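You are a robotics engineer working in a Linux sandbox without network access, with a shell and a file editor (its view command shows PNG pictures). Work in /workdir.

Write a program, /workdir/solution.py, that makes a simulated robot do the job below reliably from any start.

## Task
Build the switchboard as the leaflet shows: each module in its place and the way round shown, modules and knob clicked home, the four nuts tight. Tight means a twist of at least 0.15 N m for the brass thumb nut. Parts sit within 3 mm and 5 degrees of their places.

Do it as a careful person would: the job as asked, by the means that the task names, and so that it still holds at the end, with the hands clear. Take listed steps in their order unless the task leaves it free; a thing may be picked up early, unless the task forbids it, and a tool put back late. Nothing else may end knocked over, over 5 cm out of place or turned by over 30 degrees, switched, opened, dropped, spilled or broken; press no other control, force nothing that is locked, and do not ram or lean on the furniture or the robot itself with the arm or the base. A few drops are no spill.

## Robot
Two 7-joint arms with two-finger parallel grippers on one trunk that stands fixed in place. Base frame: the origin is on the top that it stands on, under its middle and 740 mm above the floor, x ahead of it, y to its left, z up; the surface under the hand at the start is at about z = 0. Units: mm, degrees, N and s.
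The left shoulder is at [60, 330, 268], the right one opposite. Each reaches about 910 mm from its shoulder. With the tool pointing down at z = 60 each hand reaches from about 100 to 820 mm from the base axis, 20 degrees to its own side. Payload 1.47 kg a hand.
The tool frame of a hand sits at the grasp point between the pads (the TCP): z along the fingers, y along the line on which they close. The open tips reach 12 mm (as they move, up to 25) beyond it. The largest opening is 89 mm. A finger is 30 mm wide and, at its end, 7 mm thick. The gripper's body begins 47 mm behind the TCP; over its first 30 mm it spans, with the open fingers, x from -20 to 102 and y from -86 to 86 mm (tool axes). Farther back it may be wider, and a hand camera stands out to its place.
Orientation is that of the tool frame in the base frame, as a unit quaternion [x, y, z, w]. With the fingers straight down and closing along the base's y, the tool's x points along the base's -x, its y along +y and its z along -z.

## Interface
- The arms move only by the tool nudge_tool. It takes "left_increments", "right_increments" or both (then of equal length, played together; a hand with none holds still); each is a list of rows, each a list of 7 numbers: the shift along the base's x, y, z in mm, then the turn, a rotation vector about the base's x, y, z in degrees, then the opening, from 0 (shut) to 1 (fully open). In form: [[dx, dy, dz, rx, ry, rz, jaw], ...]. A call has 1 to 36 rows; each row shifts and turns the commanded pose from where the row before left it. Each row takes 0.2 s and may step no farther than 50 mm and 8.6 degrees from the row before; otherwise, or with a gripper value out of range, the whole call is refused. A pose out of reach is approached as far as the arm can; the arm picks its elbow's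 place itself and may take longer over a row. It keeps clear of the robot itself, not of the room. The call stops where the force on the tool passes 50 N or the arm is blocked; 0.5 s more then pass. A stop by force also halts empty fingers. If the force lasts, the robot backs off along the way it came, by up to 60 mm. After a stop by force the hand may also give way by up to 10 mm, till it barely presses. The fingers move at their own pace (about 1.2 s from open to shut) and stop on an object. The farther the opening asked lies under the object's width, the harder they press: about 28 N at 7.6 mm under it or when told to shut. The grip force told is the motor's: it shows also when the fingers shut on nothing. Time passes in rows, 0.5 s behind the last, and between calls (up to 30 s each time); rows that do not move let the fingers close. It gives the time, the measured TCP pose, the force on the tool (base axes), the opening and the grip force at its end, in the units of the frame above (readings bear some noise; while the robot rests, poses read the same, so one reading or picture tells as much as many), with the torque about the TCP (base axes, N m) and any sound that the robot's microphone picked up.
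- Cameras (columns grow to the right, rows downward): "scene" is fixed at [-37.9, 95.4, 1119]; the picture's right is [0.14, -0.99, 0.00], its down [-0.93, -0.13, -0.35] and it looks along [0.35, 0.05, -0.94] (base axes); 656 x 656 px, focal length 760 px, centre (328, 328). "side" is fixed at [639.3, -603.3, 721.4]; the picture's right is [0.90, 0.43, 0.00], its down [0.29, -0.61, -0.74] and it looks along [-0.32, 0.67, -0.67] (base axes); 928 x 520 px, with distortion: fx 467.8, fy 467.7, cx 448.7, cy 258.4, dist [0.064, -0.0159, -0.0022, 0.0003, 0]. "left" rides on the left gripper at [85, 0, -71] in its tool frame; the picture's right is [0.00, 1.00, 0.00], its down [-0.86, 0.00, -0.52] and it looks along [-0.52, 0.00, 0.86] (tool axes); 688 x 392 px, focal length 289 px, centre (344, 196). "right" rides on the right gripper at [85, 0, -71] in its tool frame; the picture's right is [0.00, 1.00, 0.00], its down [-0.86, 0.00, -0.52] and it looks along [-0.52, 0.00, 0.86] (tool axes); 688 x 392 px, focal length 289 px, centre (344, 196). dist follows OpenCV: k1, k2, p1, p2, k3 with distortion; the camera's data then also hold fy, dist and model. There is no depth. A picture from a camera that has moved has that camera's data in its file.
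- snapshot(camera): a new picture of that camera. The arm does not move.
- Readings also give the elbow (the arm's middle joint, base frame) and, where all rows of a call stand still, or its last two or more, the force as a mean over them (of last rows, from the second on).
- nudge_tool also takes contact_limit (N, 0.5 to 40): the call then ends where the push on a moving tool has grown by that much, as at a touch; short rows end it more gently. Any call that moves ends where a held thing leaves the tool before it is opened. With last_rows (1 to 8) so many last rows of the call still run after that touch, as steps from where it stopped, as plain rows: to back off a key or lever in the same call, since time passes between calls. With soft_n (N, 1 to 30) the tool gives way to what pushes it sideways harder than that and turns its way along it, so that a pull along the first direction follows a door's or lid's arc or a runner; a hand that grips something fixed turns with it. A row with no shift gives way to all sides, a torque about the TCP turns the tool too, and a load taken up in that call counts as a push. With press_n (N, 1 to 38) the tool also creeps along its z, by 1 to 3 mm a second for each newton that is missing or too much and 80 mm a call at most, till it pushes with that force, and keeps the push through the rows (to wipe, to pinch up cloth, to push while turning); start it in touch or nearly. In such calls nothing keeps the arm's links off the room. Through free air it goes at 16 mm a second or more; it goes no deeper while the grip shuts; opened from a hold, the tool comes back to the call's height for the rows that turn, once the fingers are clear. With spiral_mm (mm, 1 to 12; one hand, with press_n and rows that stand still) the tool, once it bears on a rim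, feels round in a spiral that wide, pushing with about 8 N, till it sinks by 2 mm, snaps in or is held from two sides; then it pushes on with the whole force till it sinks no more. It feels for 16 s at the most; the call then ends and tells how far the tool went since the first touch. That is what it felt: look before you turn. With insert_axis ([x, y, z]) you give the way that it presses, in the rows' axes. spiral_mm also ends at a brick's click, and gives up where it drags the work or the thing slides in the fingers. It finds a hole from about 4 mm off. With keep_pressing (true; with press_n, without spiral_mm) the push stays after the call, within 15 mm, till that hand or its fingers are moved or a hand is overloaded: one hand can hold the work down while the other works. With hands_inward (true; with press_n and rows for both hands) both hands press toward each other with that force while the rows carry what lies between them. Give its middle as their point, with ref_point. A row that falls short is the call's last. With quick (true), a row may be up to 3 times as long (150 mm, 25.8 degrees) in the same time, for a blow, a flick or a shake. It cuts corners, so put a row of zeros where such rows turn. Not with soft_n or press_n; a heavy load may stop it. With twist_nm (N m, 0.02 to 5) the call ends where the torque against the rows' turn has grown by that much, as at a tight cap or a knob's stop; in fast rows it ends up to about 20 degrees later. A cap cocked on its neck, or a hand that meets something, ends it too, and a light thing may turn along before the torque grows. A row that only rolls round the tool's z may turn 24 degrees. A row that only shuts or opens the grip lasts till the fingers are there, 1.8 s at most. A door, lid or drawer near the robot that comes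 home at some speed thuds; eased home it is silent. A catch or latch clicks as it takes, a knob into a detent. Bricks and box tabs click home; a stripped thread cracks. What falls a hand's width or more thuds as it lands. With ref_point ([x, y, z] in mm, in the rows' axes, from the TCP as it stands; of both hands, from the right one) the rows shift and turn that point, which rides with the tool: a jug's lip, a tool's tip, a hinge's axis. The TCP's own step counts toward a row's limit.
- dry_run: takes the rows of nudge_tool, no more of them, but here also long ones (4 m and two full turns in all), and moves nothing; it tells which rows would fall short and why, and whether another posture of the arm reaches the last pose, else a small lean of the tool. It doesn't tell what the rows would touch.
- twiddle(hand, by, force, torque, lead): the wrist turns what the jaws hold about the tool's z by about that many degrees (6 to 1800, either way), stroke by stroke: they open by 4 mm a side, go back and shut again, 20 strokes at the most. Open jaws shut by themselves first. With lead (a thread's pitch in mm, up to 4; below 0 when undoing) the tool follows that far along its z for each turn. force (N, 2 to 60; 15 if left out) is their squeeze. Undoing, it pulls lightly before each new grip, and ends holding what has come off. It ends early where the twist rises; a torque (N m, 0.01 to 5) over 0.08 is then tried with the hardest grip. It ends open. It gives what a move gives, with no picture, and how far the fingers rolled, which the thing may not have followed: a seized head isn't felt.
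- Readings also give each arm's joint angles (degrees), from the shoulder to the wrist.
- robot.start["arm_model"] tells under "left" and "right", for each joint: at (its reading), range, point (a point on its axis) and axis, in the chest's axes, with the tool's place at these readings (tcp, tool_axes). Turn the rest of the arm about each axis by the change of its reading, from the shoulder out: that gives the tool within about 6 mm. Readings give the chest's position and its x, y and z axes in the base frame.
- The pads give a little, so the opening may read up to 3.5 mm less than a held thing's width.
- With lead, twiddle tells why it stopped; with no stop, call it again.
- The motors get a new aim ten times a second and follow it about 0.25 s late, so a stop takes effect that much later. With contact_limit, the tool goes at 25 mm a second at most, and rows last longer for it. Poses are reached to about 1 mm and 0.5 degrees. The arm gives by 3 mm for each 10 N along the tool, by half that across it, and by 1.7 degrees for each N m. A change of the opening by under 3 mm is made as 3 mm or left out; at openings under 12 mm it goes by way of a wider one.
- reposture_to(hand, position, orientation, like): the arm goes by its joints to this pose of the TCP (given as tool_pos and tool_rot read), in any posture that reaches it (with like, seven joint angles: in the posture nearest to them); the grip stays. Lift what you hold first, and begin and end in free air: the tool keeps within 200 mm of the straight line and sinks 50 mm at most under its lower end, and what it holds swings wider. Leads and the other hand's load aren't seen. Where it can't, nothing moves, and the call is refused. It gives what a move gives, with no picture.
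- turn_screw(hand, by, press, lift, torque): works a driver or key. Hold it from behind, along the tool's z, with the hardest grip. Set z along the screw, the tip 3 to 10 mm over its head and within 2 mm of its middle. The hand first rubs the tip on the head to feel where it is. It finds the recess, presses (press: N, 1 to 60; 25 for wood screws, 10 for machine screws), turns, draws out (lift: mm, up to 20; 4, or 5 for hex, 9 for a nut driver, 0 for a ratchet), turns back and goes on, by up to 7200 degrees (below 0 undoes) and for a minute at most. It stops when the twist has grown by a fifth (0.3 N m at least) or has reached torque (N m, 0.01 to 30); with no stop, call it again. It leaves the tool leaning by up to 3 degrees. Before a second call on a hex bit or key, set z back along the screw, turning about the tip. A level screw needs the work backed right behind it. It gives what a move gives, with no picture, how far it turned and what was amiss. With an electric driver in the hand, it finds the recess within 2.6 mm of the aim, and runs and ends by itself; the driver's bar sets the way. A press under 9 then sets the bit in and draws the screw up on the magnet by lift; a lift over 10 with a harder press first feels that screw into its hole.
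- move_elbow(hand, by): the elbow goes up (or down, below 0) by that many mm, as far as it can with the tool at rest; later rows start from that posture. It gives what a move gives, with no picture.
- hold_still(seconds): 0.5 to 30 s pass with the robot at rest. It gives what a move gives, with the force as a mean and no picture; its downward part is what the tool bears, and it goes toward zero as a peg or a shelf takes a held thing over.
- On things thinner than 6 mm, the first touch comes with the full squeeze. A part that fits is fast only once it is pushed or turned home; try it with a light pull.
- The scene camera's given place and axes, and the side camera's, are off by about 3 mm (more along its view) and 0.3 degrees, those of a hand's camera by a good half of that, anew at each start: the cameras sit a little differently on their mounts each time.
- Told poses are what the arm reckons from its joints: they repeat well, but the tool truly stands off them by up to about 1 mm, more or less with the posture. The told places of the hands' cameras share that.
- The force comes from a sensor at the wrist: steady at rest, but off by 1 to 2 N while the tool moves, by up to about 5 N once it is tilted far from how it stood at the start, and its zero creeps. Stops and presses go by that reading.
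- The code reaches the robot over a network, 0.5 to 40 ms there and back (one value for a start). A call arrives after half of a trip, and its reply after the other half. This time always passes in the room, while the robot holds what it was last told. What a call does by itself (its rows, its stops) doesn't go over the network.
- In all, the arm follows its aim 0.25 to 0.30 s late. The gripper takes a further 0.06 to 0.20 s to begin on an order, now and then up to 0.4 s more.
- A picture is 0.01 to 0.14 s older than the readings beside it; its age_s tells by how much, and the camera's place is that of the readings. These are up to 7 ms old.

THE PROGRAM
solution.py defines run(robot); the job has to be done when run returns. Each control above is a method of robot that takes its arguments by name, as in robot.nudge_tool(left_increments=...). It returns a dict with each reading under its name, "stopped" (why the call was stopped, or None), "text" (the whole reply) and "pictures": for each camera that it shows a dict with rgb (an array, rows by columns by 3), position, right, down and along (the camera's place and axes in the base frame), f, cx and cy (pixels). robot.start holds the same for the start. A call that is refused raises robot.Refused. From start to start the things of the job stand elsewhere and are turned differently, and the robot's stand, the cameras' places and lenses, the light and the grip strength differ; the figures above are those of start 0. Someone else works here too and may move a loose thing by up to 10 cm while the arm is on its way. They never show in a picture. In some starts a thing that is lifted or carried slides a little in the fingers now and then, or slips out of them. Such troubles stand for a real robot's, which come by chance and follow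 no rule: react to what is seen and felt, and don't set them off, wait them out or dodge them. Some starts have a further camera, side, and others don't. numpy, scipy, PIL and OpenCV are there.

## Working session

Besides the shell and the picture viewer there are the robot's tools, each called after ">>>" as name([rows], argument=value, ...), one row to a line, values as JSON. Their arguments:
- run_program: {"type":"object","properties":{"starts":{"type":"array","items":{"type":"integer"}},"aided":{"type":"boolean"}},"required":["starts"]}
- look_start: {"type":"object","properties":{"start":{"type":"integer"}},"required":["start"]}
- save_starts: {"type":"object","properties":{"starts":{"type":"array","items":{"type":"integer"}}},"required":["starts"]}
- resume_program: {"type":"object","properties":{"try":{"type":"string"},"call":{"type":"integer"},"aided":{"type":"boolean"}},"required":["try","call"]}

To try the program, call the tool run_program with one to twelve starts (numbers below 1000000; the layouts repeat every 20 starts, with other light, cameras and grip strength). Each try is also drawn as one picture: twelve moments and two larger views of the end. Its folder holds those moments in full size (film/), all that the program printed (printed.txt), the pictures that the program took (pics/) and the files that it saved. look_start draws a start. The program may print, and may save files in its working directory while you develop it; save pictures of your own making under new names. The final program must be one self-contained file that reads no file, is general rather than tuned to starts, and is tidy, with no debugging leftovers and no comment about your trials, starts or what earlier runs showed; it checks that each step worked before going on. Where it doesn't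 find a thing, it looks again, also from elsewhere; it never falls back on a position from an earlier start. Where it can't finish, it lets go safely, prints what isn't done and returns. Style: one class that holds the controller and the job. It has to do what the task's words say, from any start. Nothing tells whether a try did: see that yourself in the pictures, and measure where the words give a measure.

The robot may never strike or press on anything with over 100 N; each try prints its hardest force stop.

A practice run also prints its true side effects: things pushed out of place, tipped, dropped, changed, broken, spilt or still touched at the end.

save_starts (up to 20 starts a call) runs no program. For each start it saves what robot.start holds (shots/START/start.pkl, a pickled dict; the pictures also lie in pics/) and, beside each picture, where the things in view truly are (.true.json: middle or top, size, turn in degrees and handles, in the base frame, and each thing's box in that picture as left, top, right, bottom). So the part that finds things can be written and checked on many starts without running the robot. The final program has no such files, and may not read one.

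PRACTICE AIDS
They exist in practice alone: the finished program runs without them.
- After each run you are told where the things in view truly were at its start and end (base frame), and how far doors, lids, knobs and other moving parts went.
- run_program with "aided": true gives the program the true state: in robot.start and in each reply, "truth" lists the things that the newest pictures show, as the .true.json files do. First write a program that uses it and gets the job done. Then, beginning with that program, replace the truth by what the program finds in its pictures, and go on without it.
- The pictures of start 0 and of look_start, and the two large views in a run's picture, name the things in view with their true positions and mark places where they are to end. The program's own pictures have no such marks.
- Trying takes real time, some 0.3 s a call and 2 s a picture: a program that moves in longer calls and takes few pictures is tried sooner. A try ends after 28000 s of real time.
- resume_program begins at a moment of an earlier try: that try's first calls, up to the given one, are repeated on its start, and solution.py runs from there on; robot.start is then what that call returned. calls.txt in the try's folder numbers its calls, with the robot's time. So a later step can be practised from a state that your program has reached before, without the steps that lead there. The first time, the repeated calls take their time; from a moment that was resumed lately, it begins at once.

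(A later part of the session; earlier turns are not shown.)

```bash
cd /workdir; sed -n 125,180p src/e3_job.py; cat src/e1_moves.py
```

```text
        points, feet = apply(part.frame, shape_of(part.kind).faces[:150, :3]), np.array([arm.foot for arm in self.arms.values()])
        for pinch in self.pinches(part)[:12] if part.kind in STOCK else ():
            obstacles = self.obstacles(pinch.hand, [part])
            least = min(2, clearance(points, obstacles) - 1)
            for shift in sorted(lattice(70, 35), key=lambda shift: norm(shift) / 20 - min(
                    clearance(points + shift, obstacles, 50), norm(centre(part) + shift - feet).min() - 200)):
                if norm(shift) and all(clearance(points + share * shift, obstacles) > least and self.effort(
                        pinch.hand, shifted(pinch.tool, share * shift), pinch.opening, obstacles) < np.inf for share in (0.3, 0.6, 1)):
                    return pinch, shift
        raise RuntimeError(f"there is no way to take the {part.kind} to its place")

    # ------------------------------------------------------------ getting the board into reach

    def spare_reach(self, board):
        """By how much the places still to be filled are farther from the arms' feet and the mast than is needed."""
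        places = apply(board, [(x, y, 0) for _, x, y, _ in STEPS[self.board.kind:]])
        return (norm(places[:, None] - [*(arm.foot for arm in self.arms.values()), (0, 0, 0)]) - (225, 225, 175)).min()

    def in_the_way(self, course):
        """The small parts that the board would crowd in going through these poses."""
        parts = [thing for thing in self.loose if thing.kind in STOCK]
        before, *after = (distance(footprint(frame), np.reshape([centre(part) for part in parts], (-1, 3)))
                          for frame in (self.board.frame, *course))
        return [part for part, crowded in zip(parts, np.min(after, 0) < np.minimum(before, ELBOW_ROOM) - 3) if crowded]

    def board_course(self):
        """The poses through which to slide the board into reach, with the least way and the least to clear.

        A board that has been put down on top of something goes back to where it last stood level.
        """
        if self.board.frame[2, 2] < np.cos(np.radians(2)):
            back = difference(upright(self.board.frame), self.level_board)
            return [*stepped(self.board.frame[None], np.outer((1 / 3, 2 / 3, 1), back), np.zeros(3))[0], self.level_board]
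        self.board.frame = self.level_board = upright(self.board.frame)
        if self.spare_reach(self.board.frame) > -10:
            return None
        fixed = self.obstacles(self.hand, [self.board, *(thing for thing in self.loose if thing.kind in STOCK)])
        steps = np.array([[*shift, 0, 0, turn] for shift in lattice(160, 8) for turn in range(-45, 46, 9)])
        costs = np.maximum(norm(steps[:, :3]) / 50, np.abs(steps[:, 5]) / 30) + norm(steps) / 200
        courses = np.stack([stepped(self.board.frame[None], steps * share, np.zeros(3))[0] for share in (1 / 3, 2 / 3, 1)], 1)
        best, least = None, np.inf
        for cost, course in ((costs[i], courses[i]) for i in np.argsort(costs)):
            if cost < least and self.spare_reach(course[-1]) > 0:
                cost += sum(1 if part.frame[2, 2] > 0.9 else 0.3 for part in self.in_the_way(course))
                if cost < least and min(clearance(rim(frame, 15), fixed) for frame in course) > 8:
                    best, least = list(course), cost
        return best

    def slide_board(self, course):
        """Sets one part out of the board's way or, if there is none, slides the board along its course."""
        for part in self.in_the_way(course):
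            if move := self.plan(part, next(pose(place) for kind, *place in STEPS if kind == part.kind), course):
                self.pick(move)
                return self.set_down(move.frame)
        if self.in_the_way(course):
            raise RuntimeError("there is no way to make room for the board")


# ---------------------------------------------------------------- the controller

class Switchboard:
    """Drives both arms, one at a time, and builds the switchboard.

    A step that goes wrong raises RuntimeError; the hand is then freed and the step is begun anew.
    """

    def __init__(self, robot):
        self.robot, self.readings = robot, robot.start
        self.arms = {hand: arm_model(robot.start, hand) for hand in HANDS}
        self.table = np.array([[np.inf] * 2, [-np.inf] * 2])
        for hand, arm in self.arms.items():
            self.hand, self.arm, picture = hand, arm, robot.start["pictures"][hand]
            arm.aim, arm.opening, arm.idle = self.tool(), FULL_OPENING, self.joints()
            arm.mount, arm.hue = np.eye(4), mat_colour(make_view(picture, np.eye(4)))
            self.measure_table(self.view(picture, []))
        self.board, self.leaflet, self.loose, self.stands = None, None, [], []
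        self.held, self.fallen, self.lost_at = None, None, np.array([400.0, 0, 0])
        self.tare, self.snapped, self.level_board = np.zeros(3), False, None
        self.doubts, self.failures, self.faults = 0, [], []

    # ------------------------------------------------------------ readings and plain moves

    def reading(self, name):
        return self.readings[f"{self.hand}_{name}"]

    def tool(self):
        frame = pose(self.reading("tool_pos"))
        frame[:3, :3] = Rotation.from_quat(self.reading("tool_rot")).as_matrix()
        return frame

    def joints(self):
        return np.array(self.reading("joint angles"))

    def force(self):
        return np.array(self.reading("contact_force")) - self.tare

    def command(self, control, **arguments):
        """Calls one of the robot's controls, and returns why it stopped early, if it did."""
        self.readings = getattr(self.robot, control)(**arguments)
        self.snapped |= "snap" in str(self.readings.get("heard"))
        stopped = self.readings["stopped"] or ""
        if stopped:
            self.arm.aim = self.tool()
        if self.held and ("left the tool" in stopped or self.reading("width") < self.held.grasp.width / 2):
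            kind, self.held, self.lost_at = self.held.kind, None, self.tool()[:3, 3]
            raise RuntimeError(f"the {kind} slipped out of the fingers")
        return stopped

    def rows(self, step, count, **options):
        row = [*(np.asarray(step) / count).tolist(), self.arm.opening / FULL_OPENING]
        return self.command("nudge_tool", **{f"{self.hand}_increments": [row] * count}, **options)

    def nudge(self, goal, stride=25, **options):
        """Moves the tool straight to a pose close by."""
        step, self.arm.aim = difference(self.arm.aim, goal), goal
        count = int(np.clip(np.ceil(max(norm(step[:3]) / stride, norm(step[3:]) / 7)), 1, 36))
        return self.rows(step, count, **options)

    def rise(self, by):
        return self.nudge(shifted(self.arm.aim, UP * by))

    def set_fingers(self, opening):
        self.arm.opening = opening
        self.rows(np.zeros(6), 1)

    def let_go(self, opening):
        """Takes the load off the hand and opens it."""
        self.nudge(self.tool())
        self.held = None
        self.set_fingers(opening)

    # ------------------------------------------------------------ keeping clear

    def robot_blocks(self, hand):
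        """The camera mast, and the other arm where it stands idle."""
        other = self.arms[HANDS[hand == HANDS[0]]]
        line, tool = links(other, other.idle), forward(other, other.idle)[0]
        return [block(pose((8, 0, 68)), (132, 112, 136), 45), column((-10, 10), 45, 0, 1100), column(other.foot, 75, 0, 190),
                column(other.foot, 125, 190, 400), *link_blocks(line), block(tool @ pose((25, 0, -75)), (160, 172, 190), 50)]

    def obstacles(self, hand, without=()):
        """The robot, the walls behind the table and at its left end, and everything on it."""
        far, left = self.table[1]
        solids = self.robot_blocks(hand) + [block(pose((far + 100, 0, 400)), (200, 3000, 1600)),
                                            block(pose((300, left + 100, 400)), (3000, 200, 1600))]
        if not self.board:
            return solids + [block(pose((400, 0, 0)), (800, 3000, 200))]
        solids.append(block(self.leaflet.frame @ pose(pitch=30) @ pose((60, 0, 155)), (124, 432, 316)))
        return solids + stand_blocks(self.stands) + [bounding_block(thing.kind, thing.frame) for thing in [self.board, *self.loose]
                                                     if not any(thing is other for other in without)]

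    def room(self, hand, joints, opening, obstacles, load=None):
        """By how much the fingers, the hand, the arm and a load are clearer than they have to be."""
        arm = self.arms[hand]
        tool, line = forward(arm, joints)[0], links(arm, joints)
        fingers, body = (apply(tool, points) for points in hand_points(round(opening)))
        along = np.vstack([np.linspace(start, end, 6) for start, end in zip(line, line[1:])])[3:]
        own = [column(arm.foot, 85, 0, 190), column(arm.foot, 110, 190, 340)]
        spare = [clearance(fingers, obstacles) - 2.5, clearance(body, obstacles + own) - 7, body[:, 2].min() - 10,
                 clearance(along, obstacles, LINK_RADIUS + 30) - LINK_RADIUS]
        if load is not None:
            spare.append(clearance(apply(tool, load), [*obstacles, column(arm.foot, 63, 0, 340)]) - 4)
        return min(spare)

    def effort(self, hand, tool, opening, obstacles):
        """How awkward or cramped it is to come down to this pose; infinite where it can't be done."""
        arm, cost = self.arms[hand], 0
        for height, wanted in ((0, 0), (HOVER, 10)):
            joints = posture(arm, shifted(tool, UP * height))
            if strain(arm, joints) == np.inf or (room := self.room(hand, joints, opening, obstacles)) < wanted:
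                return np.inf
            cost = max(cost, strain(arm, joints) + max(0, 10 - room) / 20)
        return cost + 0.7 * sum(hand == other and norm(difference(tool, known)) < 25 for other, known in self.failures)

    def stopovers(self, ends):
        """Postures to pass through between two: above either, or in the open with the wrist turned as in either."""
        tools = [shifted(tool, UP * (height - tool[2, 3])) for tool in (forward(self.arm, joints)[0] for joints in ends)
                 for height in (150, 220, 330) if height > tool[2, 3]]
        stops = [posture(self.arm, tool) for tool in tools]
        for out, bearing, height in product((260, 400, 530), range(-60, 61, 30), (170, 300)):
            middle = posture(self.arm, tool_pose(apply(pose(self.arm.foot, bearing), (out, 0, height)), 180 + bearing))
            stops += [np.r_[middle[:6], joints[6]] for joints in ends]
        return [joints for joints in stops if strain(self.arm, joints) < np.inf]

    def route(self, last, refused):
        """The shortest clear chain of postures that leads to the last; a leg is checked only when its turn comes."""
        obstacles, opening = self.obstacles(self.hand), self.held.grasp.width if self.held else self.arm.opening
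        load = surface_points(bounding_block(self.held.kind, self.held.grip), 15) if self.held else None

        def room(joints):
            return self.room(self.hand, joints, opening, obstacles, load) if forward(self.arm, joints)[0][2, 3] > 60 else -np.inf

        def is_clear(i, j):
            least = min(10, *(room(stops[end]) - 2 for end in (i, j)))
            between = np.linspace(stops[i], stops[j], int(joint_span(stops[i], stops[j]) / 2.5) + 2)
            return (not any(np.allclose((stops[i], stops[j]), leg, atol=2) for leg in refused)
                    and all(room(joints) >= least for joints in np.random.default_rng(0).permutation(between)))

        stops = [self.joints(), last]
        if is_clear(0, 1):
            return [last]
        stops += [joints for joints in self.stopovers(stops) if room(joints) > 12]
        lengths = joint_span(np.array(stops)[:, None], stops) + 25 * (1 - np.eye(len(stops)))
        queue, chains = [(0, 0, 0, 0)], {}
        while queue and 1 not in chains:
            _, gone, i, j = heappop(queue)
            if j not in chains and (not chains or is_clear(i, j)):
                chains[j] = [*chains.get(i, ()), stops[j]]
                for k, length in enumerate(gone + lengths[j]):
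                    heappush(queue, (length + 1.5 * lengths[k, 1], length, j, k))
        return chains.get(1, [])[1:]

    def swing(self, joints):
        """Goes by the joints to a posture; in halves where the robot won't make the whole move at once."""
        goal = forward(self.arm, joints)[0]
        try:
            stopped = self.command("reposture_to", hand=self.hand, position=goal[:3, 3].tolist(), like=joints.tolist(),
                                   orientation=Rotation.from_matrix(goal[:3, :3]).as_quat().tolist())
        except self.robot.Refused:
            if np.abs(joints - self.joints()).max() < 45:
                raise
            self.swing((self.joints() + joints) / 2)
            return self.swing(joints)
        if stopped:
            raise RuntimeError(f"the {self.hand} arm was stopped on its way")
        self.arm.aim = goal

    def travel(self, goal):
        """Takes the hand through free air to a pose, by the first way that is clear."""
        if norm(difference(self.arm.aim, goal)) < 20:
            self.nudge(goal)
            return
        last, refused = posture(self.arm, goal), []
        while strain(self.arm, last) < np.inf and len(refused) < 5 and (route := self.route(last, refused)):
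            try:
                for joints in route:
                    self.swing(joints)
                return
            except self.robot.Refused:
                refused.append((self.joints(), joints))
        raise RuntimeError(f"the {self.hand} hand found no clear way")

    def park(self):
        """Takes the hand up and out to its own side."""
        base, (right, left) = self.arm.foot, self.table[:, 1]
        aside = np.clip(base[1] + 200 * np.sign(base[1]), right, left - 160) - base[1]
        out = np.array([np.sqrt(250 ** 2 - aside ** 2), aside])
        self.travel(tool_pose((*(base[:2] + out), 450), 180 + heading(out)))
        self.arm.idle = self.joints()

    def use(self, hand):
        if hand != self.hand:
            self.park()
            self.hand, self.arm = hand, self.arms[hand]
```

```bash
cd /workdir; cat src/e2_looks.py
```

```text
    # ------------------------------------------------------------ looking

    def view(self, picture, solids):
        """A picture of the hand at work made ready for use, without its fingers and these solids."""
        view = make_view(picture, self.arm.mount)
        fingers = [apply(self.tool(), corners(finger)) for finger in finger_blocks(round(self.reading("width")))]
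        for points in fingers + [corners(solid) for solid in solids]:
            view.usable[silhouette(view, points, 3)] = 0
        weigh_colours(view, self.arm.hue)
        view.hand = self.hand
        return view

    def snapshot(self):
        picture = self.robot.snapshot(camera=self.hand)["pictures"][self.hand]
        return self.view(picture, [*self.robot_blocks(self.hand), column(self.arm.foot, 66, 0, 330)])

    def snapshot_from(self, tool):
        self.travel(tool)
        return self.snapshot()

    def measure_table(self, view):
        places = on_level(view, np.argwhere(view.mat)[::7, ::-1], 0)[:, :2]
        low, high = np.percentile(places, (0.05, 99.95), axis=0)
        self.table = np.array([np.minimum(self.table[0], low), np.maximum(self.table[1], high)])

    def close_off(self, view):
        """Leaves out of the search what lies beyond the table or behind the leaflet."""
        outline = oblong(self.table[1, 0], np.ptp(self.table[:, 1]), self.table[1, 0] / 2, self.table[:, 1].mean())
        view.open &= silhouette(view, ring(outline, 0), 0)
        view.open[covered(view, "leaflet", self.leaflet.frame, 12)] = 0

    def lookouts(self, height):
        """Poses from which the cameras see all of the table, each with its hand."""
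        right, left = self.table[:, 1]
        for hand, outer, inner in (("left", left - 220, 60), ("right", right + 220, -60)):
            inner += (left + right) / 2
            for x, y, lean in ((490, outer, 0), (430, outer, 19), (430, inner, 19), (490, inner, 0)):
                yield hand, camera_at((x, y, height), 180, lean)

    def survey(self, heights):
        """Finds everything on the table from the next of these heights, and how the cameras sit on their mounts."""
        views = []
        for hand, tool in self.lookouts(next(heights)):
            self.use(hand)
            self.arm.mount = np.eye(4)
            with suppress(RuntimeError):
                views.append(self.snapshot_from(tool))
        across = np.arange(self.table[0, 1] + 80, self.table[1, 1] - 80, 30)
        self.leaflet = find_large(views, "leaflet", list(product(range(450, 680, 25), across, [0])), [0])
        for view in views:
            self.close_off(view)
        found = [find_large(views, kind, list(product(range(100, 600, 30), across, [height])))
                 for kind, height in ((0, 0), ("grid", STRIP_TOP), ("cover", STRIP_TOP))]
        if any(thing.quality < 0.18 or thing.match < 0.4 for thing in found):
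            raise RuntimeError("the box and the plates weren't all seen")
        self.board, *self.loose = found
        self.stands = [plate.frame for plate in self.loose]
        for hand in reversed(HANDS):
            self.calibrate(hand)
        for view in views:
            view.camera = view.camera @ self.arms[view.hand].mount
            self.find_parts(view)
        return True

    def calibrate(self, hand):
        """Looks at a plate from three turns of the wrist alone, and fits the camera's mount to that."""
        self.use(hand)
        base, obstacles, options = self.arm.foot, self.obstacles(hand), []
        for plate, out in product(self.loose, (0, 50, 100)):
            place = plate.frame[:3, 3] + out * unit((plate.frame[:3, 3] - base) * [1, 1, 0]) + UP * 156
            tools = [tool_pose(place, heading(place - base) + 180 + turn) for turn in (-110, 0, 110)]
            cost = sum(self.effort(hand, tool, FULL_OPENING, obstacles) for tool in tools) + out / 300 + norm(place - base) / 300
            options.append((cost, plate, tools))
        for _, plate, tools in sorted(options, key=lambda option: option[0])[:3]:
            with suppress(RuntimeError):
                views = [self.snapshot_from(tool) for tool in tools]
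                frame, mount, quality = fit_mount(views, shape_of(plate.kind), self.refound(views, plate).frame)
                if quality > 0.45:
                    plate.frame, self.arm.mount = frame, mount
                    return

    def large_things(self):
        return [thing for thing in [self.board, *self.loose] if thing.kind not in STOCK]

    def forget(self, thing):
        self.loose, self.lost_at = [other for other in self.loose if other is not thing], centre(thing)

    def refound(self, views, thing):
        """A known thing fitted anew; a large one that isn't where it was is sought round about, level or tilted."""
        if thing is self.fallen:
            return judged(views, thing.kind, thing.frame, 3, 4)
        found = identified(views, thing)
        if thing.kind in ROUND:
            return best_of([found, recognise(views, centre(thing), [thing.kind])])
        for freedom in (FLAT, ANYHOW) if thing.kind not in STOCK else ():
            if not is_sound(found):
                moved_to = find_large(views, thing.kind, upright(thing.frame)[:3, 3] + UP * STRIP_TOP * (thing.kind in PLATES)
                                      + lattice(120, 30), freedom=freedom)
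                found = moved_to if moved_to.shown > 0.5 and moved_to.quality > 0.35 else found
        return found

    def follow_up(self, view, thing):
        """Fits a small part anew if the view shows it well; forgets it if it is gone."""
        now = appraised([view], thing.kind, thing.frame, thing.quality)
        if now.shown > 0.6 and now.seen_from < 450 and (now.match < 0.4 or now.seen_from < max(230, 0.8 * thing.seen_from)):
            now = self.refound([view], thing)
            if is_sound(now):
                vars(thing).update(vars(now))
            elif now.match < 0.4:
                return self.forget(thing)
        view.open[covered(view, thing.kind, thing.frame, 5)] = 0

    def find_parts(self, view):
        """Brings the list of small parts up to date with what a view shows."""
        parts = sorted((thing for thing in self.loose if thing.kind in STOCK),
                       key=lambda thing: norm(centre(thing) - view.camera[:3, 3]))
        if any(thing is self.fallen for thing in parts):
            self.follow_up(view, self.fallen)
        for solid in stand_blocks(self.stands) + [bounding_block(thing.kind, thing.frame) for thing in self.large_things()]:
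            view.open[silhouette(view, corners(solid).clip((-np.inf, -np.inf, 0)), 4)] = 0
        for thing in parts:
            if thing is not self.fallen:
                self.follow_up(view, thing)
        tried = []
        while places := [place for place in blobs(view, 450) if all(norm(place - other) > 20 for other in tried)]:
            tried.append(places[0])
            thing = recognise([view], places[0])
            if is_sound(thing) and thing.shown > 0.7:
                self.loose = [other for other in self.loose if norm(centre(other) - centre(thing)) > 20] + [thing]
                view.open[covered(view, thing.kind, thing.frame, 5)] = 0

    def check_grip(self, view):
        """Measures how the held thing sits in the fingers, and takes it out of the view.

        Most likely it is as deep in them as it was taken; else it has slid down. A fan may be a quarter turn off.
        """
        held, tool, fits = self.held, self.tool(), []
        starts = [(x, z, (2.5, 2, 3) if z else (2, 0.4, 0.6)) for x in (-5, 0, 5) for z in (0, 4, 9)] + [(0, 4, (14, 14, 21))]
        for (x, z, slack), turn in product(starts, (0, 90) if held.kind == "fan" else (0,)):
            grip, quality = fit_in_hand(view, shape_of(held.kind), tool, shifted(held.grip @ pose(yaw=turn), (x, 0, z)), slack)
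            worth = quality + appraised([view], held.kind, tool @ grip, quality).match / 2
            fits.append((worth + 0.15 * (not z) - turn / 1200 + 0.02 * min(0, grip[2, 3] - held.grip[2, 3]), worth, grip))
        _, worth, grip = max(fits, key=lambda fit: fit[0])
        if worth < 0.52:
            raise RuntimeError(f"the {held.kind} doesn't sit in the fingers as it should")
        held.grip = grip

    def look(self, measure=True):
        """Takes a picture and brings all that it shows up to date; what it bore out gets a new seen_from."""
        view = self.snapshot()
        if self.held:
            if measure:
                self.check_grip(view)
            hidden = covered(view, self.held.kind, self.tool() @ self.held.grip, 3)
            view.usable[hidden] = view.open[hidden] = 0
        self.close_off(view)
        for thing in self.large_things():
            now = appraised([view], thing.kind, thing.frame, thing.quality)
            if now.pixels > 12000 and (now.seen_from < min(330, 0.85 * thing.seen_from) or now.shown > 0.5 and now.match < 0.3):
                found = self.refound([view], thing)
                if is_sound(found):
                    found.frame = nearest_like(thing.kind, found.frame, thing.frame)
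                vars(thing).update(vars(found) if is_sound(found) else {"match": now.match})
        self.find_parts(Record(**{**vars(view), "open": view.open.copy()}))
        return view

    def confirms(self, thing, measure=True):
        """Looks, and says whether that showed the thing."""
        thing.seen_from = np.inf
        self.look(measure)
        return thing.seen_from < np.inf

    def follow_board(self):
        """Makes sure, with a part lowered to it, that the board hasn't been moved away meanwhile."""
        before = Record(**vars(self.board))
        if not self.confirms(self.board, False) and self.board.match > 0.12:
            self.board.seen_from = before.seen_from
        if self.board.seen_from == np.inf or norm(difference(before.frame, self.board.frame)) > 12:
            raise RuntimeError("the board has been moved")

    def look_round(self, place, height):
        """Two views down on a place from different sides, by the hand that gets them more easily."""
        options = []
        for hand in HANDS:
            obstacles = self.obstacles(hand)
            tools = {yaw: camera_at(apply(pose((*place[:2], height), yaw), (60, 0, 0)), yaw) for yaw in range(0, 360, 45)}
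            costs = {yaw: self.effort(hand, tool, self.arms[hand].opening, obstacles) for yaw, tool in tools.items()}
            options += [(costs[a] + costs[b] + 0.3 * (hand != self.hand) - abs(wrap(a - b)) / 900, hand, tools[a], tools[b])
                        for a, b in product(tools, tools) if abs(wrap(a - b)) >= 90]
        _, hand, *tools = min(options, key=lambda option: option[0])
        self.use(hand)
        for tool in tools:
            self.travel(tool)
            yield self.look()

    def parts(self, kind):
        return [thing for thing in self.loose if thing.kind == kind]

    def is_missing(self, kind):
        return len(self.parts(kind)) < sum(other == kind for other, *_ in STEPS[self.board.kind:])

    def inspect(self, kind, place):
        """Looks round a place for a missing part; if it isn't flat on the table, then lying anyhow, far and near."""
        for height, reach in ((280, 150), (220, 20)):
            views = []
            for view in self.look_round(place, height):
                if not self.is_missing(kind):
                    return
                views.append(view)
            for view, thing in product(views, self.loose):
                if thing.kind in STOCK:
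                    view.open[covered(view, thing.kind, thing.frame, 1)] = 0
            places = place * (1, 1, 0) + lattice(reach, 10 if kind in STOCK else 20)
            for thing in self.large_things():
                beneath = distance(bounding_block(thing.kind, thing.frame), places + UP * 17) < 0
                places[beneath, 2] = 50 if thing is self.board else 19
            found = find_askew(views, kind, places, self.large_things())
            if not found:
                return
            place = centre(found)
        self.fallen = found
        self.loose.append(found)

    def dropped_in(self, kind, seat):
        """The pose on the board of a part that was lost over its place and sits in it, if one does."""
        goal = self.board.frame @ seat
        if not self.is_missing(kind) or norm((self.lost_at - goal[:3, 3])[:2]) > 45:
            return None
        views, engaged = list(self.look_round(goal[:3, 3], 220)), INSERTION[kind][1]
        goals = [self.board.frame @ seat @ pose(yaw=turn) for turn in ((0, 180) if kind == "grid" else (0,))]
        found = best_of(judged(views, kind, shifted(goal, UP * engaged * share), 1.5, 2, ANYHOW)
                        for goal, share in product(goals, (0.1, 0.4, 0.7)))
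        for goal in goals if is_sound(found) and found.match > 0.4 else ():
            offset = difference(goal, nearest_like(kind, found.frame, goal))
            if norm(offset[:2]) < 3 and -3 < offset[2] < engaged and norm(offset[3:5]) < 10 and abs(offset[5]) < 16:
                return inverse(self.board.frame) @ goal
        return None

    def find_board(self):
        """Looks round the board's last place, and farther and farther from it, until it is seen."""
        for offset in sorted(lattice(100, 100), key=norm):
            with suppress(RuntimeError, self.robot.Refused):
                if any(self.board.seen_from < np.inf for _ in self.look_round(self.board.frame[:3, 3] + offset, 290)):
                    return
        raise RuntimeError("the board wasn't found")

    def seek(self, kind):
        """The loose parts of a kind. While one is missing the table is searched, outward from where it was lost."""
        right, left = self.table[:, 1]
        stations = [self.lost_at, *map(np.array, product((200, 400, 600), np.linspace(right + 150, left - 150, 5), [0]))]
        for place in sorted(stations, key=lambda place: norm(place - stations[0])):
            if self.is_missing(kind):
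                for thing in self.loose:
                    thing.seen_from = np.inf
                with suppress(RuntimeError, self.robot.Refused):
                    self.inspect(kind, place)
        if not self.parts(kind):
            raise RuntimeError(f"no {kind} was found")
        return self.parts(kind)
```

```bash
cd /workdir; cat src/c_body.py src/b1_shapes.py
```

```text
# ---------------------------------------------------------------- the robot's body and obstacles

def tip_reach(opening):
    """How far the fingertips stand beyond the TCP."""
    return float(np.interp(opening, (0, 12, 26, 34, 45, 55, 70, 89), (24.4, 24.9, 24.8, 24.3, 23.4, 22, 18.5, 12)))


def block(frame, size, rounding=0.0, pieces=()):
    """A box about the frame's origin, its upright edges rounded with this radius; it may hold convex pieces."""
    half = np.array(size, float) / 2
    return Record(frame=frame, back=inverse(frame), half=half, rounding=rounding, radius=norm(half), pieces=pieces)


def column(place, radius, bottom, top):
    return block(pose((*place[:2], (bottom + top) / 2)), (2 * radius, 2 * radius, top - bottom), radius)


def bounding_block(kind, frame):
    shape = shape_of(kind)
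    size = np.ptp(shape.corners, axis=0)
    pieces = [] if kind in STOCK else [planes @ inverse(frame) for planes in shape.solids]
    return block(frame @ pose(shape.corners.min(0) + size / 2), size, size[0] / 2 if kind in ROUND else 0, pieces)


def footprint(board):
    return block(board, (*PLATE, 200))


def rim(frame, height):
    """Points all round the outline of the box or of a plate, at a height above the table."""
    outline = oblong(*PLATE)
    points = np.vstack(np.linspace(outline, np.roll(outline, 1, 0), 12, endpoint=False))
    return ring(apply(frame, ring(points, 0))[:, :2], height)


def stand_blocks(plates):
    """For each of these poses of a plate, the two strips under it and the low tie at their one end or the other."""
    return [block(shifted(plate, UP * -STRIP_TOP) @ pose(np.multiply(place, side)), size) for plate in plates for side in (-1, 1)
            for place, size in (((80, 0, 0), (18, 166, 2 * STRIP_TOP)), ((0, 72, 0), (160, 20, 6)))]


def corners(solid):
    return apply(solid.frame, np.array(list(product((-1, 1), repeat=3))) * solid.half)


def surface_points(solid, spacing):
    axes = [np.linspace(-1, 1, int(np.ceil(2 * half / spacing)) + 1) for half in solid.half]
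    cells = np.array(list(product(*axes)))
    return apply(solid.frame, cells[np.abs(cells).max(1) == 1] * solid.half)


def distance(solid, points):
    """How far each point is from a block; inside it, less than zero."""
    def beyond(first, second):
        larger = np.maximum(first, second)
        return np.where(np.minimum(first, second) > 0, np.sqrt(first * first + second * second), larger)

    x, y, z = np.abs(solid.back[:3, :3] @ points.T + solid.back[:3, 3:]) - solid.half[:, None]
    gaps = beyond(beyond(x + solid.rounding, y + solid.rounding) - solid.rounding, z)
    if solid.pieces and (near := gaps < 18).any():
        finer = np.min([(planes[:, :3] @ points[near].T + planes[:, 3:]).max(0) for planes in solid.pieces], axis=0)
        gaps[near] = np.maximum(gaps[near], finer.clip(None, 18))
    return gaps


def clearance(points, solids, enough=20.0):
    """The least distance from the points to any of the solids, counted up to enough."""
    columns = points.T.copy()
    middles = np.array([solid.frame[:3, 3] for solid in solids]).reshape(-1, 3)
    apart = norm(middles - middles.clip(columns.min(1), columns.max(1)))
    return min([enough] + [distance(solid, points).min() for solid, gap in zip(solids, apart) if gap < solid.radius + enough])


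@lru_cache(None)
def finger_blocks(opening):
    """Tips, pads and links of both fingers, in the tool frame."""
    tip = tip_reach(opening)
    knuckle = np.array([np.interp(opening, (0, 45, 55, 89), values) for values in ((52, 70, 74, 85), (-36, -48, -52, -64))])
    root = np.array([opening / 2 + 13, tip - 44])
    along = knuckle - root
    blocks = []
    for side in (pose(), pose(yaw=180)):
        link = pose((0, *(root + knuckle) / 2), roll=heading(along)) @ pose((0, 0, -9))
        blocks += [block(side @ pose((0, opening / 2 + 3.5, tip - 5)), (30, 7, 10)),
                   block(side @ pose((0, opening / 2 + 6.5, tip - 30)), (30, 13, 42)),
                   block(side @ link, (26, norm(along), 18))]
    return blocks


@lru_cache(None)
def hand_points(opening):
    """Points all over the fingers, and over the gripper's body with its camera, in the tool frame."""
    fingers = finger_blocks(opening)
    body = [block(pose((3, 0, -66)), (46, 102, 42)), block(pose((0, 0, -120)), (70, 100, 66)),
            block(pose((0, 0, -215)), (92, 92, 124)), block(pose((-43, 0, -96)), (26, 40, 36)),
            block(pose((88, 0, -80), pitch=-CAMERA_LEAN), (28, 34, 28)),
            block(pose((54, 0, -103), pitch=-CAMERA_LEAN), (56, 14, 10))]
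    return (np.vstack([surface_points(b, 6) for b in fingers if b.half[0] == 15]),
            np.vstack([surface_points(b, 14) for b in body + [b for b in fingers if b.half[0] != 15]]))


def arm_model(start, hand):
    model = start["arm_model"][hand]
    chest = pose(start["chest position"])
    chest[:3, :3] = np.transpose(start["chest axes"])
    tool = pose(model["tcp"])
    tool[:3, :3] = Rotation.from_matrix(np.transpose(model["tool_axes"])).as_matrix()
    points, axes = apply(chest, model["point"]), unit(np.array(model["axis"]) @ chest[:3, :3].T)
    return Record(zero=np.array(model["at"]), limits=np.array(model["range"]), tool=chest @ tool,
                  points=points, axes=axes, sense=np.sign(axes[0, 2]), foot=points[0] * (1, 1, 0))


def forward(arm, joints):
    """The tool's pose at these joint angles, with a point on each joint's axis and the axes."""
    turns = Rotation.from_rotvec(arm.axes * np.radians(joints - arm.zero)[:, None]).as_matrix()
    frame, points, axes = np.eye(4), np.empty((7, 3)), np.empty((7, 3))
    for i in range(7):
        points[i], axes[i] = apply(frame, arm.points[i]), frame[:3, :3] @ arm.axes[i]
        frame[:3, :3] = frame[:3, :3] @ turns[i]
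        frame[:3, 3] = points[i] - frame[:3, :3] @ arm.points[i]
    return frame @ arm.tool, points, axes


def posture(arm, tool):
    """Joint angles that give this pose with the elbow straight up, or None if it is out of reach."""
    wrist = apply(tool, (0, 0, -247)) - arm.points[0]
    if norm(wrist) > 725:
        return None
    bearing = heading(wrist + [60, 0, 0])
    twist = wrap(tool_numbers(tool)[3] - bearing - 180)
    joints = np.array([arm.sense * bearing, 0, 0, 110, 0, 70, -arm.sense * twist])
    for _ in range(30):
        now, points, axes = forward(arm, joints)
        error = np.r_[difference(now, tool) * np.repeat([1 / 300, np.pi / 180], 3), -np.radians(joints[2])]
        if np.abs(error).max() < 1e-3:
            joints[6] = wrap(joints[6])
            return joints
        rates = np.vstack([np.cross(axes, now[:3, 3] - points).T / 300, axes.T, np.eye(7)[2]])
        step = np.degrees(np.linalg.solve(rates.T @ rates + 1e-4 * np.eye(7), rates.T @ error))
        joints += step * min(1, 25 / np.abs(step).max())
    return None


def strain(arm, joints):
    """How awkward a posture is: 0 if easy, about 1 near a joint's end, infinite out of reach."""
    if joints is None or joints[3] < 18 or (joints < arm.limits[:, 0] + 2).any() or (joints > arm.limits[:, 1] - 2).any():
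        return np.inf
    excess = ((45 - joints[3]) / 30, (joints[3] - 160) / 20, (abs(joints[6]) - 150) / 40,
              (abs(joints[4]) - 50) / 70, (-joints[1] - 50) / 50)
    return float(np.sum(np.clip(excess, 0, None)))


def joint_span(start, end):
    """How long a move between two postures is, in degrees; the wrist counts for less."""
    return norm(np.subtract(end, start) * [1, 1, 1, 1, 0.5, 0.5, 0.3])


def links(arm, joints):
    """The corners of a line that runs through the arm's links, from the shoulder to the flange."""
    _, points, axes = forward(arm, joints)
    bend = points[4] + 0.67 * axes[4] * ((points[3] - points[4]) @ axes[4])
    return np.array([points[1], points[3], bend, points[4], points[6]])


def link_blocks(line):
    blocks = []
    for start, end in zip(line, line[1:]):
        along = end - start
        frame = pose((start + end) / 2, heading(along), np.degrees(np.arccos(unit(along)[2])))
        blocks.append(block(frame, np.add((0, 0, norm(along)), 2 * LINK_RADIUS), LINK_RADIUS))
    return blocks


# ---------------------------------------------------------------- grasps

def bar_holds(kind):
    """Where the fingertips can take a plate, or the board so as to slide it; each with the width there."""
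    if kind in PLATES:
        width, level = (34.8, [pose(UP * -3)]) if kind == "grid" else (27.6, [pose((x, 0, 0.5)) for x in (-29, 29)])
        return [(tips, width) for tips in level + [pose(UP * 3, pitch=lean) @ pose(UP * -6) for lean in (-12, 12, -22, 22)]]
    if kind == 0:
        return [(pose(yaw=side) @ pose((x, y, 28), yaw), width) for side in (0, 180) for x, y, yaw, width
                in ((-55, 77.2, 0, 15.7), (0, 77.2, 0, 15.7), (55, 77.2, 0, 15.7), (111.1, 0, 90, 27.8))]
    if kind == 1:
        return [(shifted(tips, UP * BOX_TOP), width) for tips, width in bar_holds("grid")]
    return [(pose((*SLOTS[0][1:], COVER_TOP + 1.5)), 44.6)]


@lru_cache(None)
def grasps_of(kind):
    """The ways to hold a thing, as tool poses in its frame. Only the upright ones serve for fitting it."""
    if kind not in STOCK:
        return [Record(tool=tips @ tool_pose(UP * tip_reach(width), flip), width=width, opening=round(width) + 16,
                       cost=abs(tips[0, 2]), fits=kind == "grid" or not tips[0, 2])
                for tips, width in bar_holds(kind) for flip in (0, 180)]
    # Each hold is the fingers' lean from the part's z, and the x and z of the middle of their tips.
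    holds = {"knob": ((0, 0, 5), (60, -4.2, 14.5), (90, -4, 8), (120, -7, 1.5), (180, 0, 11)),
             "nut": ((0, 0, 11), (60, -1, 15.5), (71, -4, 15), (90, -7, 16), (120, -7, 7.5), (180, 0, 20))}.get(
        kind, ((0, 0, 21), (60, -2.9, 19), (83, -4.5, 22.5), (41, 0, 17), (23, 4.2, 16.3), (106, -3.8, 26.2),
               (120, -4, 13.5), (180, 0, 25), (83, 3, 22.5)))
    grasps, height = [], shape_of(kind).corners[:, 2].max()

    def add(tips, flip, width, cost, fits=False):
        for aside in (0, -8, 8):
            grasps.append(Record(tool=tips @ tool_pose(UP * tip_reach(width), flip) @ pose((aside, 0, 0)), width=width,
                                 opening=round(width) + 13, cost=cost + abs(aside) / 8, fits=fits and not aside))

    for side in range(0, 360, 30 if kind in ROUND else 90):
        across = kind not in ROUND and side % 180 > 0
        width = {"knob": 25.6, "nut": 21.6}.get(kind, 22 if across and kind in NARROW else 44.6)
        for rank, (lean, x, z) in enumerate(holds):
            for flip in (0, 180) if lean % 180 else (0,):
                add(pose(yaw=side) @ pose((x, 0, z), pitch=lean), flip, width, 0.06 * rank + 0.2 * across, not (lean or across))
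        for flip in (-90, 90):
            add(pose(yaw=side) @ pose((-2, 0, height / 2), pitch=90), flip, height, 1.5)
    return grasps


def is_workable(tool):
    """Whether the hand leans no farther than it can work."""
    return abs(tool[2, 1]) < 0.55 and tool[2, 2] < -0.45 and tool[2, 0] > -0.68


def off_the_table(tool, width):
    """The pose raised as far as the fingertips need to stay off the table."""
    return shifted(tool, UP * max(0, 1.5 - apply(tool, hand_points(round(width))[0])[:, 2].min()))


# ---------------------------------------------------------------- shapes

def oblong(width, height, x=0.0, y=0.0):
    return np.array([[-1, -1], [1, -1], [1, 1], [-1, 1]]) * [width / 2, height / 2] + [x, y]


def disc(diameter, x=0.0, y=0.0):
    angles = np.radians(np.arange(0.5, 16) * 22.5)
    return np.c_[np.cos(angles), np.sin(angles)] * diameter * 0.507 + [x, y]


def ring(outline, height):
    return np.c_[outline, np.full(len(outline), height)]


def edge_rows(start, end, faces, spacing, smooth=False):
    """Points along an edge, each with the edge's way and the normals of the two faces that meet there."""
    count = max(1, round(norm(end - start) / spacing))
    return [np.r_[start + (end - start) * (i + 0.5) / count, unit(end - start), faces[0], faces[1], smooth]
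            for i in range(count)]


def face_rows(polygon, normal, material, spacing):
    """Points all over a face, each with the face's normal, its share of the area and its material."""
    axes = np.array([unit(polygon[1] - polygon[0]), unit(np.cross(normal, polygon[1] - polygon[0]))])
    flat = (polygon - polygon[0]) @ axes.T
    low, size = flat.min(0), np.ptp(flat, axis=0)
    counts = np.ceil(size / spacing).astype(int)
    cells = low + (np.argwhere(np.ones(counts)) + 0.5) * size / counts
    return [np.r_[polygon[0] + cell @ axes, normal, np.prod(size / counts), MATERIALS.index(material)]
            for cell in cells[within(flat, cells)]]


def within(outline, points):
    sides, offsets = np.roll(outline, -1, 0) - outline, points[:, None] - outline
    return (sides[:, 0] * offsets[..., 1] >= sides[:, 1] * offsets[..., 0]).all(1)


def prism(outline, bottom, top, material, top_outline=None, spacing=2.0):
    """A convex solid between two level outlines."""
    low, high = ring(outline, bottom), ring(outline if top_outline is None else top_outline, top)
    sides = unit(np.cross(low - np.roll(low, 1, 0), high - low))
    edges, faces = [], face_rows(high, UP, material, spacing) + face_rows(low[::-1], -UP, material, spacing)
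    for i, side in enumerate(sides):
        edges += edge_rows(high[i - 1], high[i], (UP, side), spacing) + edge_rows(low[i - 1], low[i], (-UP, side), spacing)
        edges += edge_rows(low[i - 1], high[i - 1], (sides[i - 1], side), spacing, smooth=len(sides) > 4)
        faces += face_rows(np.array([low[i - 1], low[i], high[i], high[i - 1]]), side, material, spacing)
    planes = np.c_[np.vstack([sides, UP, -UP]), -np.r_[(sides * low).sum(1), top, -bottom]]
    return Record(edges=np.array(edges), faces=np.array(faces), solids=[planes], corners=np.vstack([low, high]))


def marked(shape, outlines, height, material=None, spacing=2.0):
    """The shape with patches of another material on a level face; without a material they are openings."""
    edges, faces = list(shape.edges), shape.faces.copy()
    normal = UP if height == shape.corners[:, 2].max() else -UP
    for outline in outlines:
        border = ring(outline, height)
        edges += [row for i in range(len(border)) for row in edge_rows(border[i - 1], border[i], (normal, normal), spacing)]
        inside = within(outline, faces[:, :2]) & (np.abs(faces[:, 2] - height) < 0.01)
        if material:
            faces[inside, 7] = MATERIALS.index(material)
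        else:
            faces = faces[~inside]
    return Record(edges=np.array(edges), faces=faces, solids=shape.solids, corners=shape.corners)


def moved(shape, frame):
    def carry(rows, vectors):
        turned = [rows[:, 3 * i:3 * i + 3] @ frame[:3, :3].T for i in range(1, vectors + 1)]
        return np.hstack([apply(frame, rows[:, :3]), *turned, rows[:, 3 * vectors + 3:]])
    return Record(edges=carry(shape.edges, 3), faces=carry(shape.faces, 1), corners=apply(frame, shape.corners),
                  solids=[planes @ inverse(frame) for planes in shape.solids])


def joined(*shapes):
    solids = [planes for shape in shapes for planes in shape.solids]
    faces = np.vstack([shape.faces for shape in shapes])
    outside = faces[:, :3] + 0.1 * faces[:, 3:6]
    faces = faces[np.all([(outside @ planes[:, :3].T + planes[:, 3]).max(1) > 0 for planes in solids], axis=0)]
    return Record(edges=np.vstack([shape.edges for shape in shapes]), solids=solids,
                  faces=np.random.default_rng(0).permutation(faces), corners=np.vstack([s.corners for s in shapes]))


def module_shape(kind):
    body, cap = (41.1, 44.4) if kind in WIDE else (18.7, 22)
    colour = {"charger": "grey", "fan": "blue", "lamp": "red", "breaker": "black"}.get(kind, "white")
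    face = prism(oblong(cap, 44.6), BODY_HEIGHT, CAP_TOP, colour)
    back = prism(oblong(body - 4.6, 33.8), 0, 3, "black", oblong(body, 38.4))
    parts = [marked(back, [oblong(8, 7, 0, y) for y in (-11, 11)], 0, "brass"),
             prism(oblong(body, 38.4), 3, BODY_HEIGHT, "black")]
    if kind == "charger":
        face = marked(face, [oblong(13.2, 5.35, 0, y) for y in (-9.2, 9.2)], CAP_TOP, "black")
    elif kind == "socket":
        pins = (8, 0, 9.5), (5.25, -10.2, -2.6), (5.25, 10.2, -2.6), (6.6, -9.45, -13.6), (6.6, 9.45, -13.6)
        face = marked(face, [disc(*pin) for pin in pins], CAP_TOP, "black")
    elif kind == "fan":
        parts.append(prism(disc(5.8), CAP_TOP, 37, "grey"))
    elif kind == "lamp":
        parts.append(prism(disc(14), CAP_TOP, 32, "red", disc(8)))
    elif kind == "breaker":
        parts.append(prism(oblong(11.3, 7.7, 0, -9), CAP_TOP, 35, "orange"))
    else:
        paddle = marked(prism(oblong(18.2, 40.3), -4, 0, "white"), [oblong(10, 4, 0, 14.5)], 0, "red")
        parts.append(moved(paddle, pose((0, 0, 30.5), roll=-4)))
    return joined(face, *parts)


def openings_of(kind):
    if kind == "grid":
        return [oblong(41.85 if module in WIDE else 19.35, 39.3, x, y) for module, x, y in SLOTS]
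    return [oblong(181, 46.3, 0, y) for y in (-37, 37)] if kind == "cover" else []


@lru_cache(None)
def shape_of(kind):
    """The shape of a kind of thing; a number stands for the box with that many of the steps done."""
    if isinstance(kind, int):
        box = marked(prism(oblong(*PLATE), 0, BOX_TOP, "wood", spacing=5), [oblong(194.4, 138.6)], BOX_TOP, "wood", 5)
        studs = [prism(disc(4.6, *stud), BOX_TOP, STUD_TOP - 1.5, "brass") for stud in STUDS]
        return joined(box, *studs, *(moved(shape_of(part), pose(place)) for part, *place in STEPS[:kind]))
    if kind == "knob":
        body = marked(prism(disc(26), 0, 14.2, "black"), [disc(6.2)], 0, "black")
        return joined(body, prism(disc(26), 14.2, KNOB_TOP, "black", disc(22.5)))
    if kind == "nut":
        head = marked(prism(disc(22), 10.5, NUT_TOP, "brass"), [disc(4.9)], NUT_TOP, "black")
        return joined(marked(prism(disc(14.8), 0, 10.5, "brass"), [disc(4.9)], 0, "black"), head)
    if kind in PLATES:
        thickness, material = (GRID_TOP - BOX_TOP, "grey") if kind == "grid" else (COVER_TOP - GRID_TOP, "beige")
        holes = openings_of(kind) + [disc(5.6, *stud) for stud in STUDS]
        plate = marked(prism(oblong(*PLATE), 0, thickness, material, spacing=5), holes, thickness, spacing=5)
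        bars = ((250, 27.7, 0, 0), (250, 24.9, 0, 72.6), (250, 24.9, 0, -72.6), (34.5, 170, 107.8, 0), (34.5, 170, -107.8, 0))
        if kind == "cover":
            plate.solids = [prism(oblong(*bar), 0, thickness, material, spacing=50).solids[0] for bar in bars]
        return joined(plate)
    if kind == "leaflet":
        return joined(prism(oblong(160, 420, 80), 0, 267, "white", oblong(6, 420, 157), spacing=15))
    return module_shape(kind)


@lru_cache(None)
def rests_of(kind):
    """The poses in which a part can lie on the table, its middle over the origin; upright comes first."""
    if kind not in STOCK:
        return [pose()]
    points = shape_of(kind).corners
    middle, planes, rests = middle_of(kind), ConvexHull(points).equations, []
    downs = [-UP, (-1, 0, 0), UP] + {"knob": [], "nut": [(-1, 0, -0.5)]}.get(kind, [(1, 0, 0), (0, 1, 0), (0, -1, 0)])
    for down in downs:
        plane = planes[np.argmax((planes[:, :3] @ down) / -(planes[:, :3] @ middle + planes[:, 3]))]
        rest = pose()
        rest[:3, :3] = Rotation.align_vectors([-UP], [plane[:3]])[0].as_matrix()
        rests.append(shifted(rest, [*-apply(rest, middle)[:2], -plane[3]]))
    return rests


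def middle_of(kind):
    return UP * (16 if kind in WIDE + NARROW else {"knob": KNOB_TOP / 2, "nut": 13}.get(kind, 0))


def like_turns(kind):
    """The turns about its own z that leave a thing as it was."""
    return range(0, 360, 30) if kind in ROUND else (0, 180) if kind in (0, "cover", "charger", "fan", "lamp") else (0,)
```

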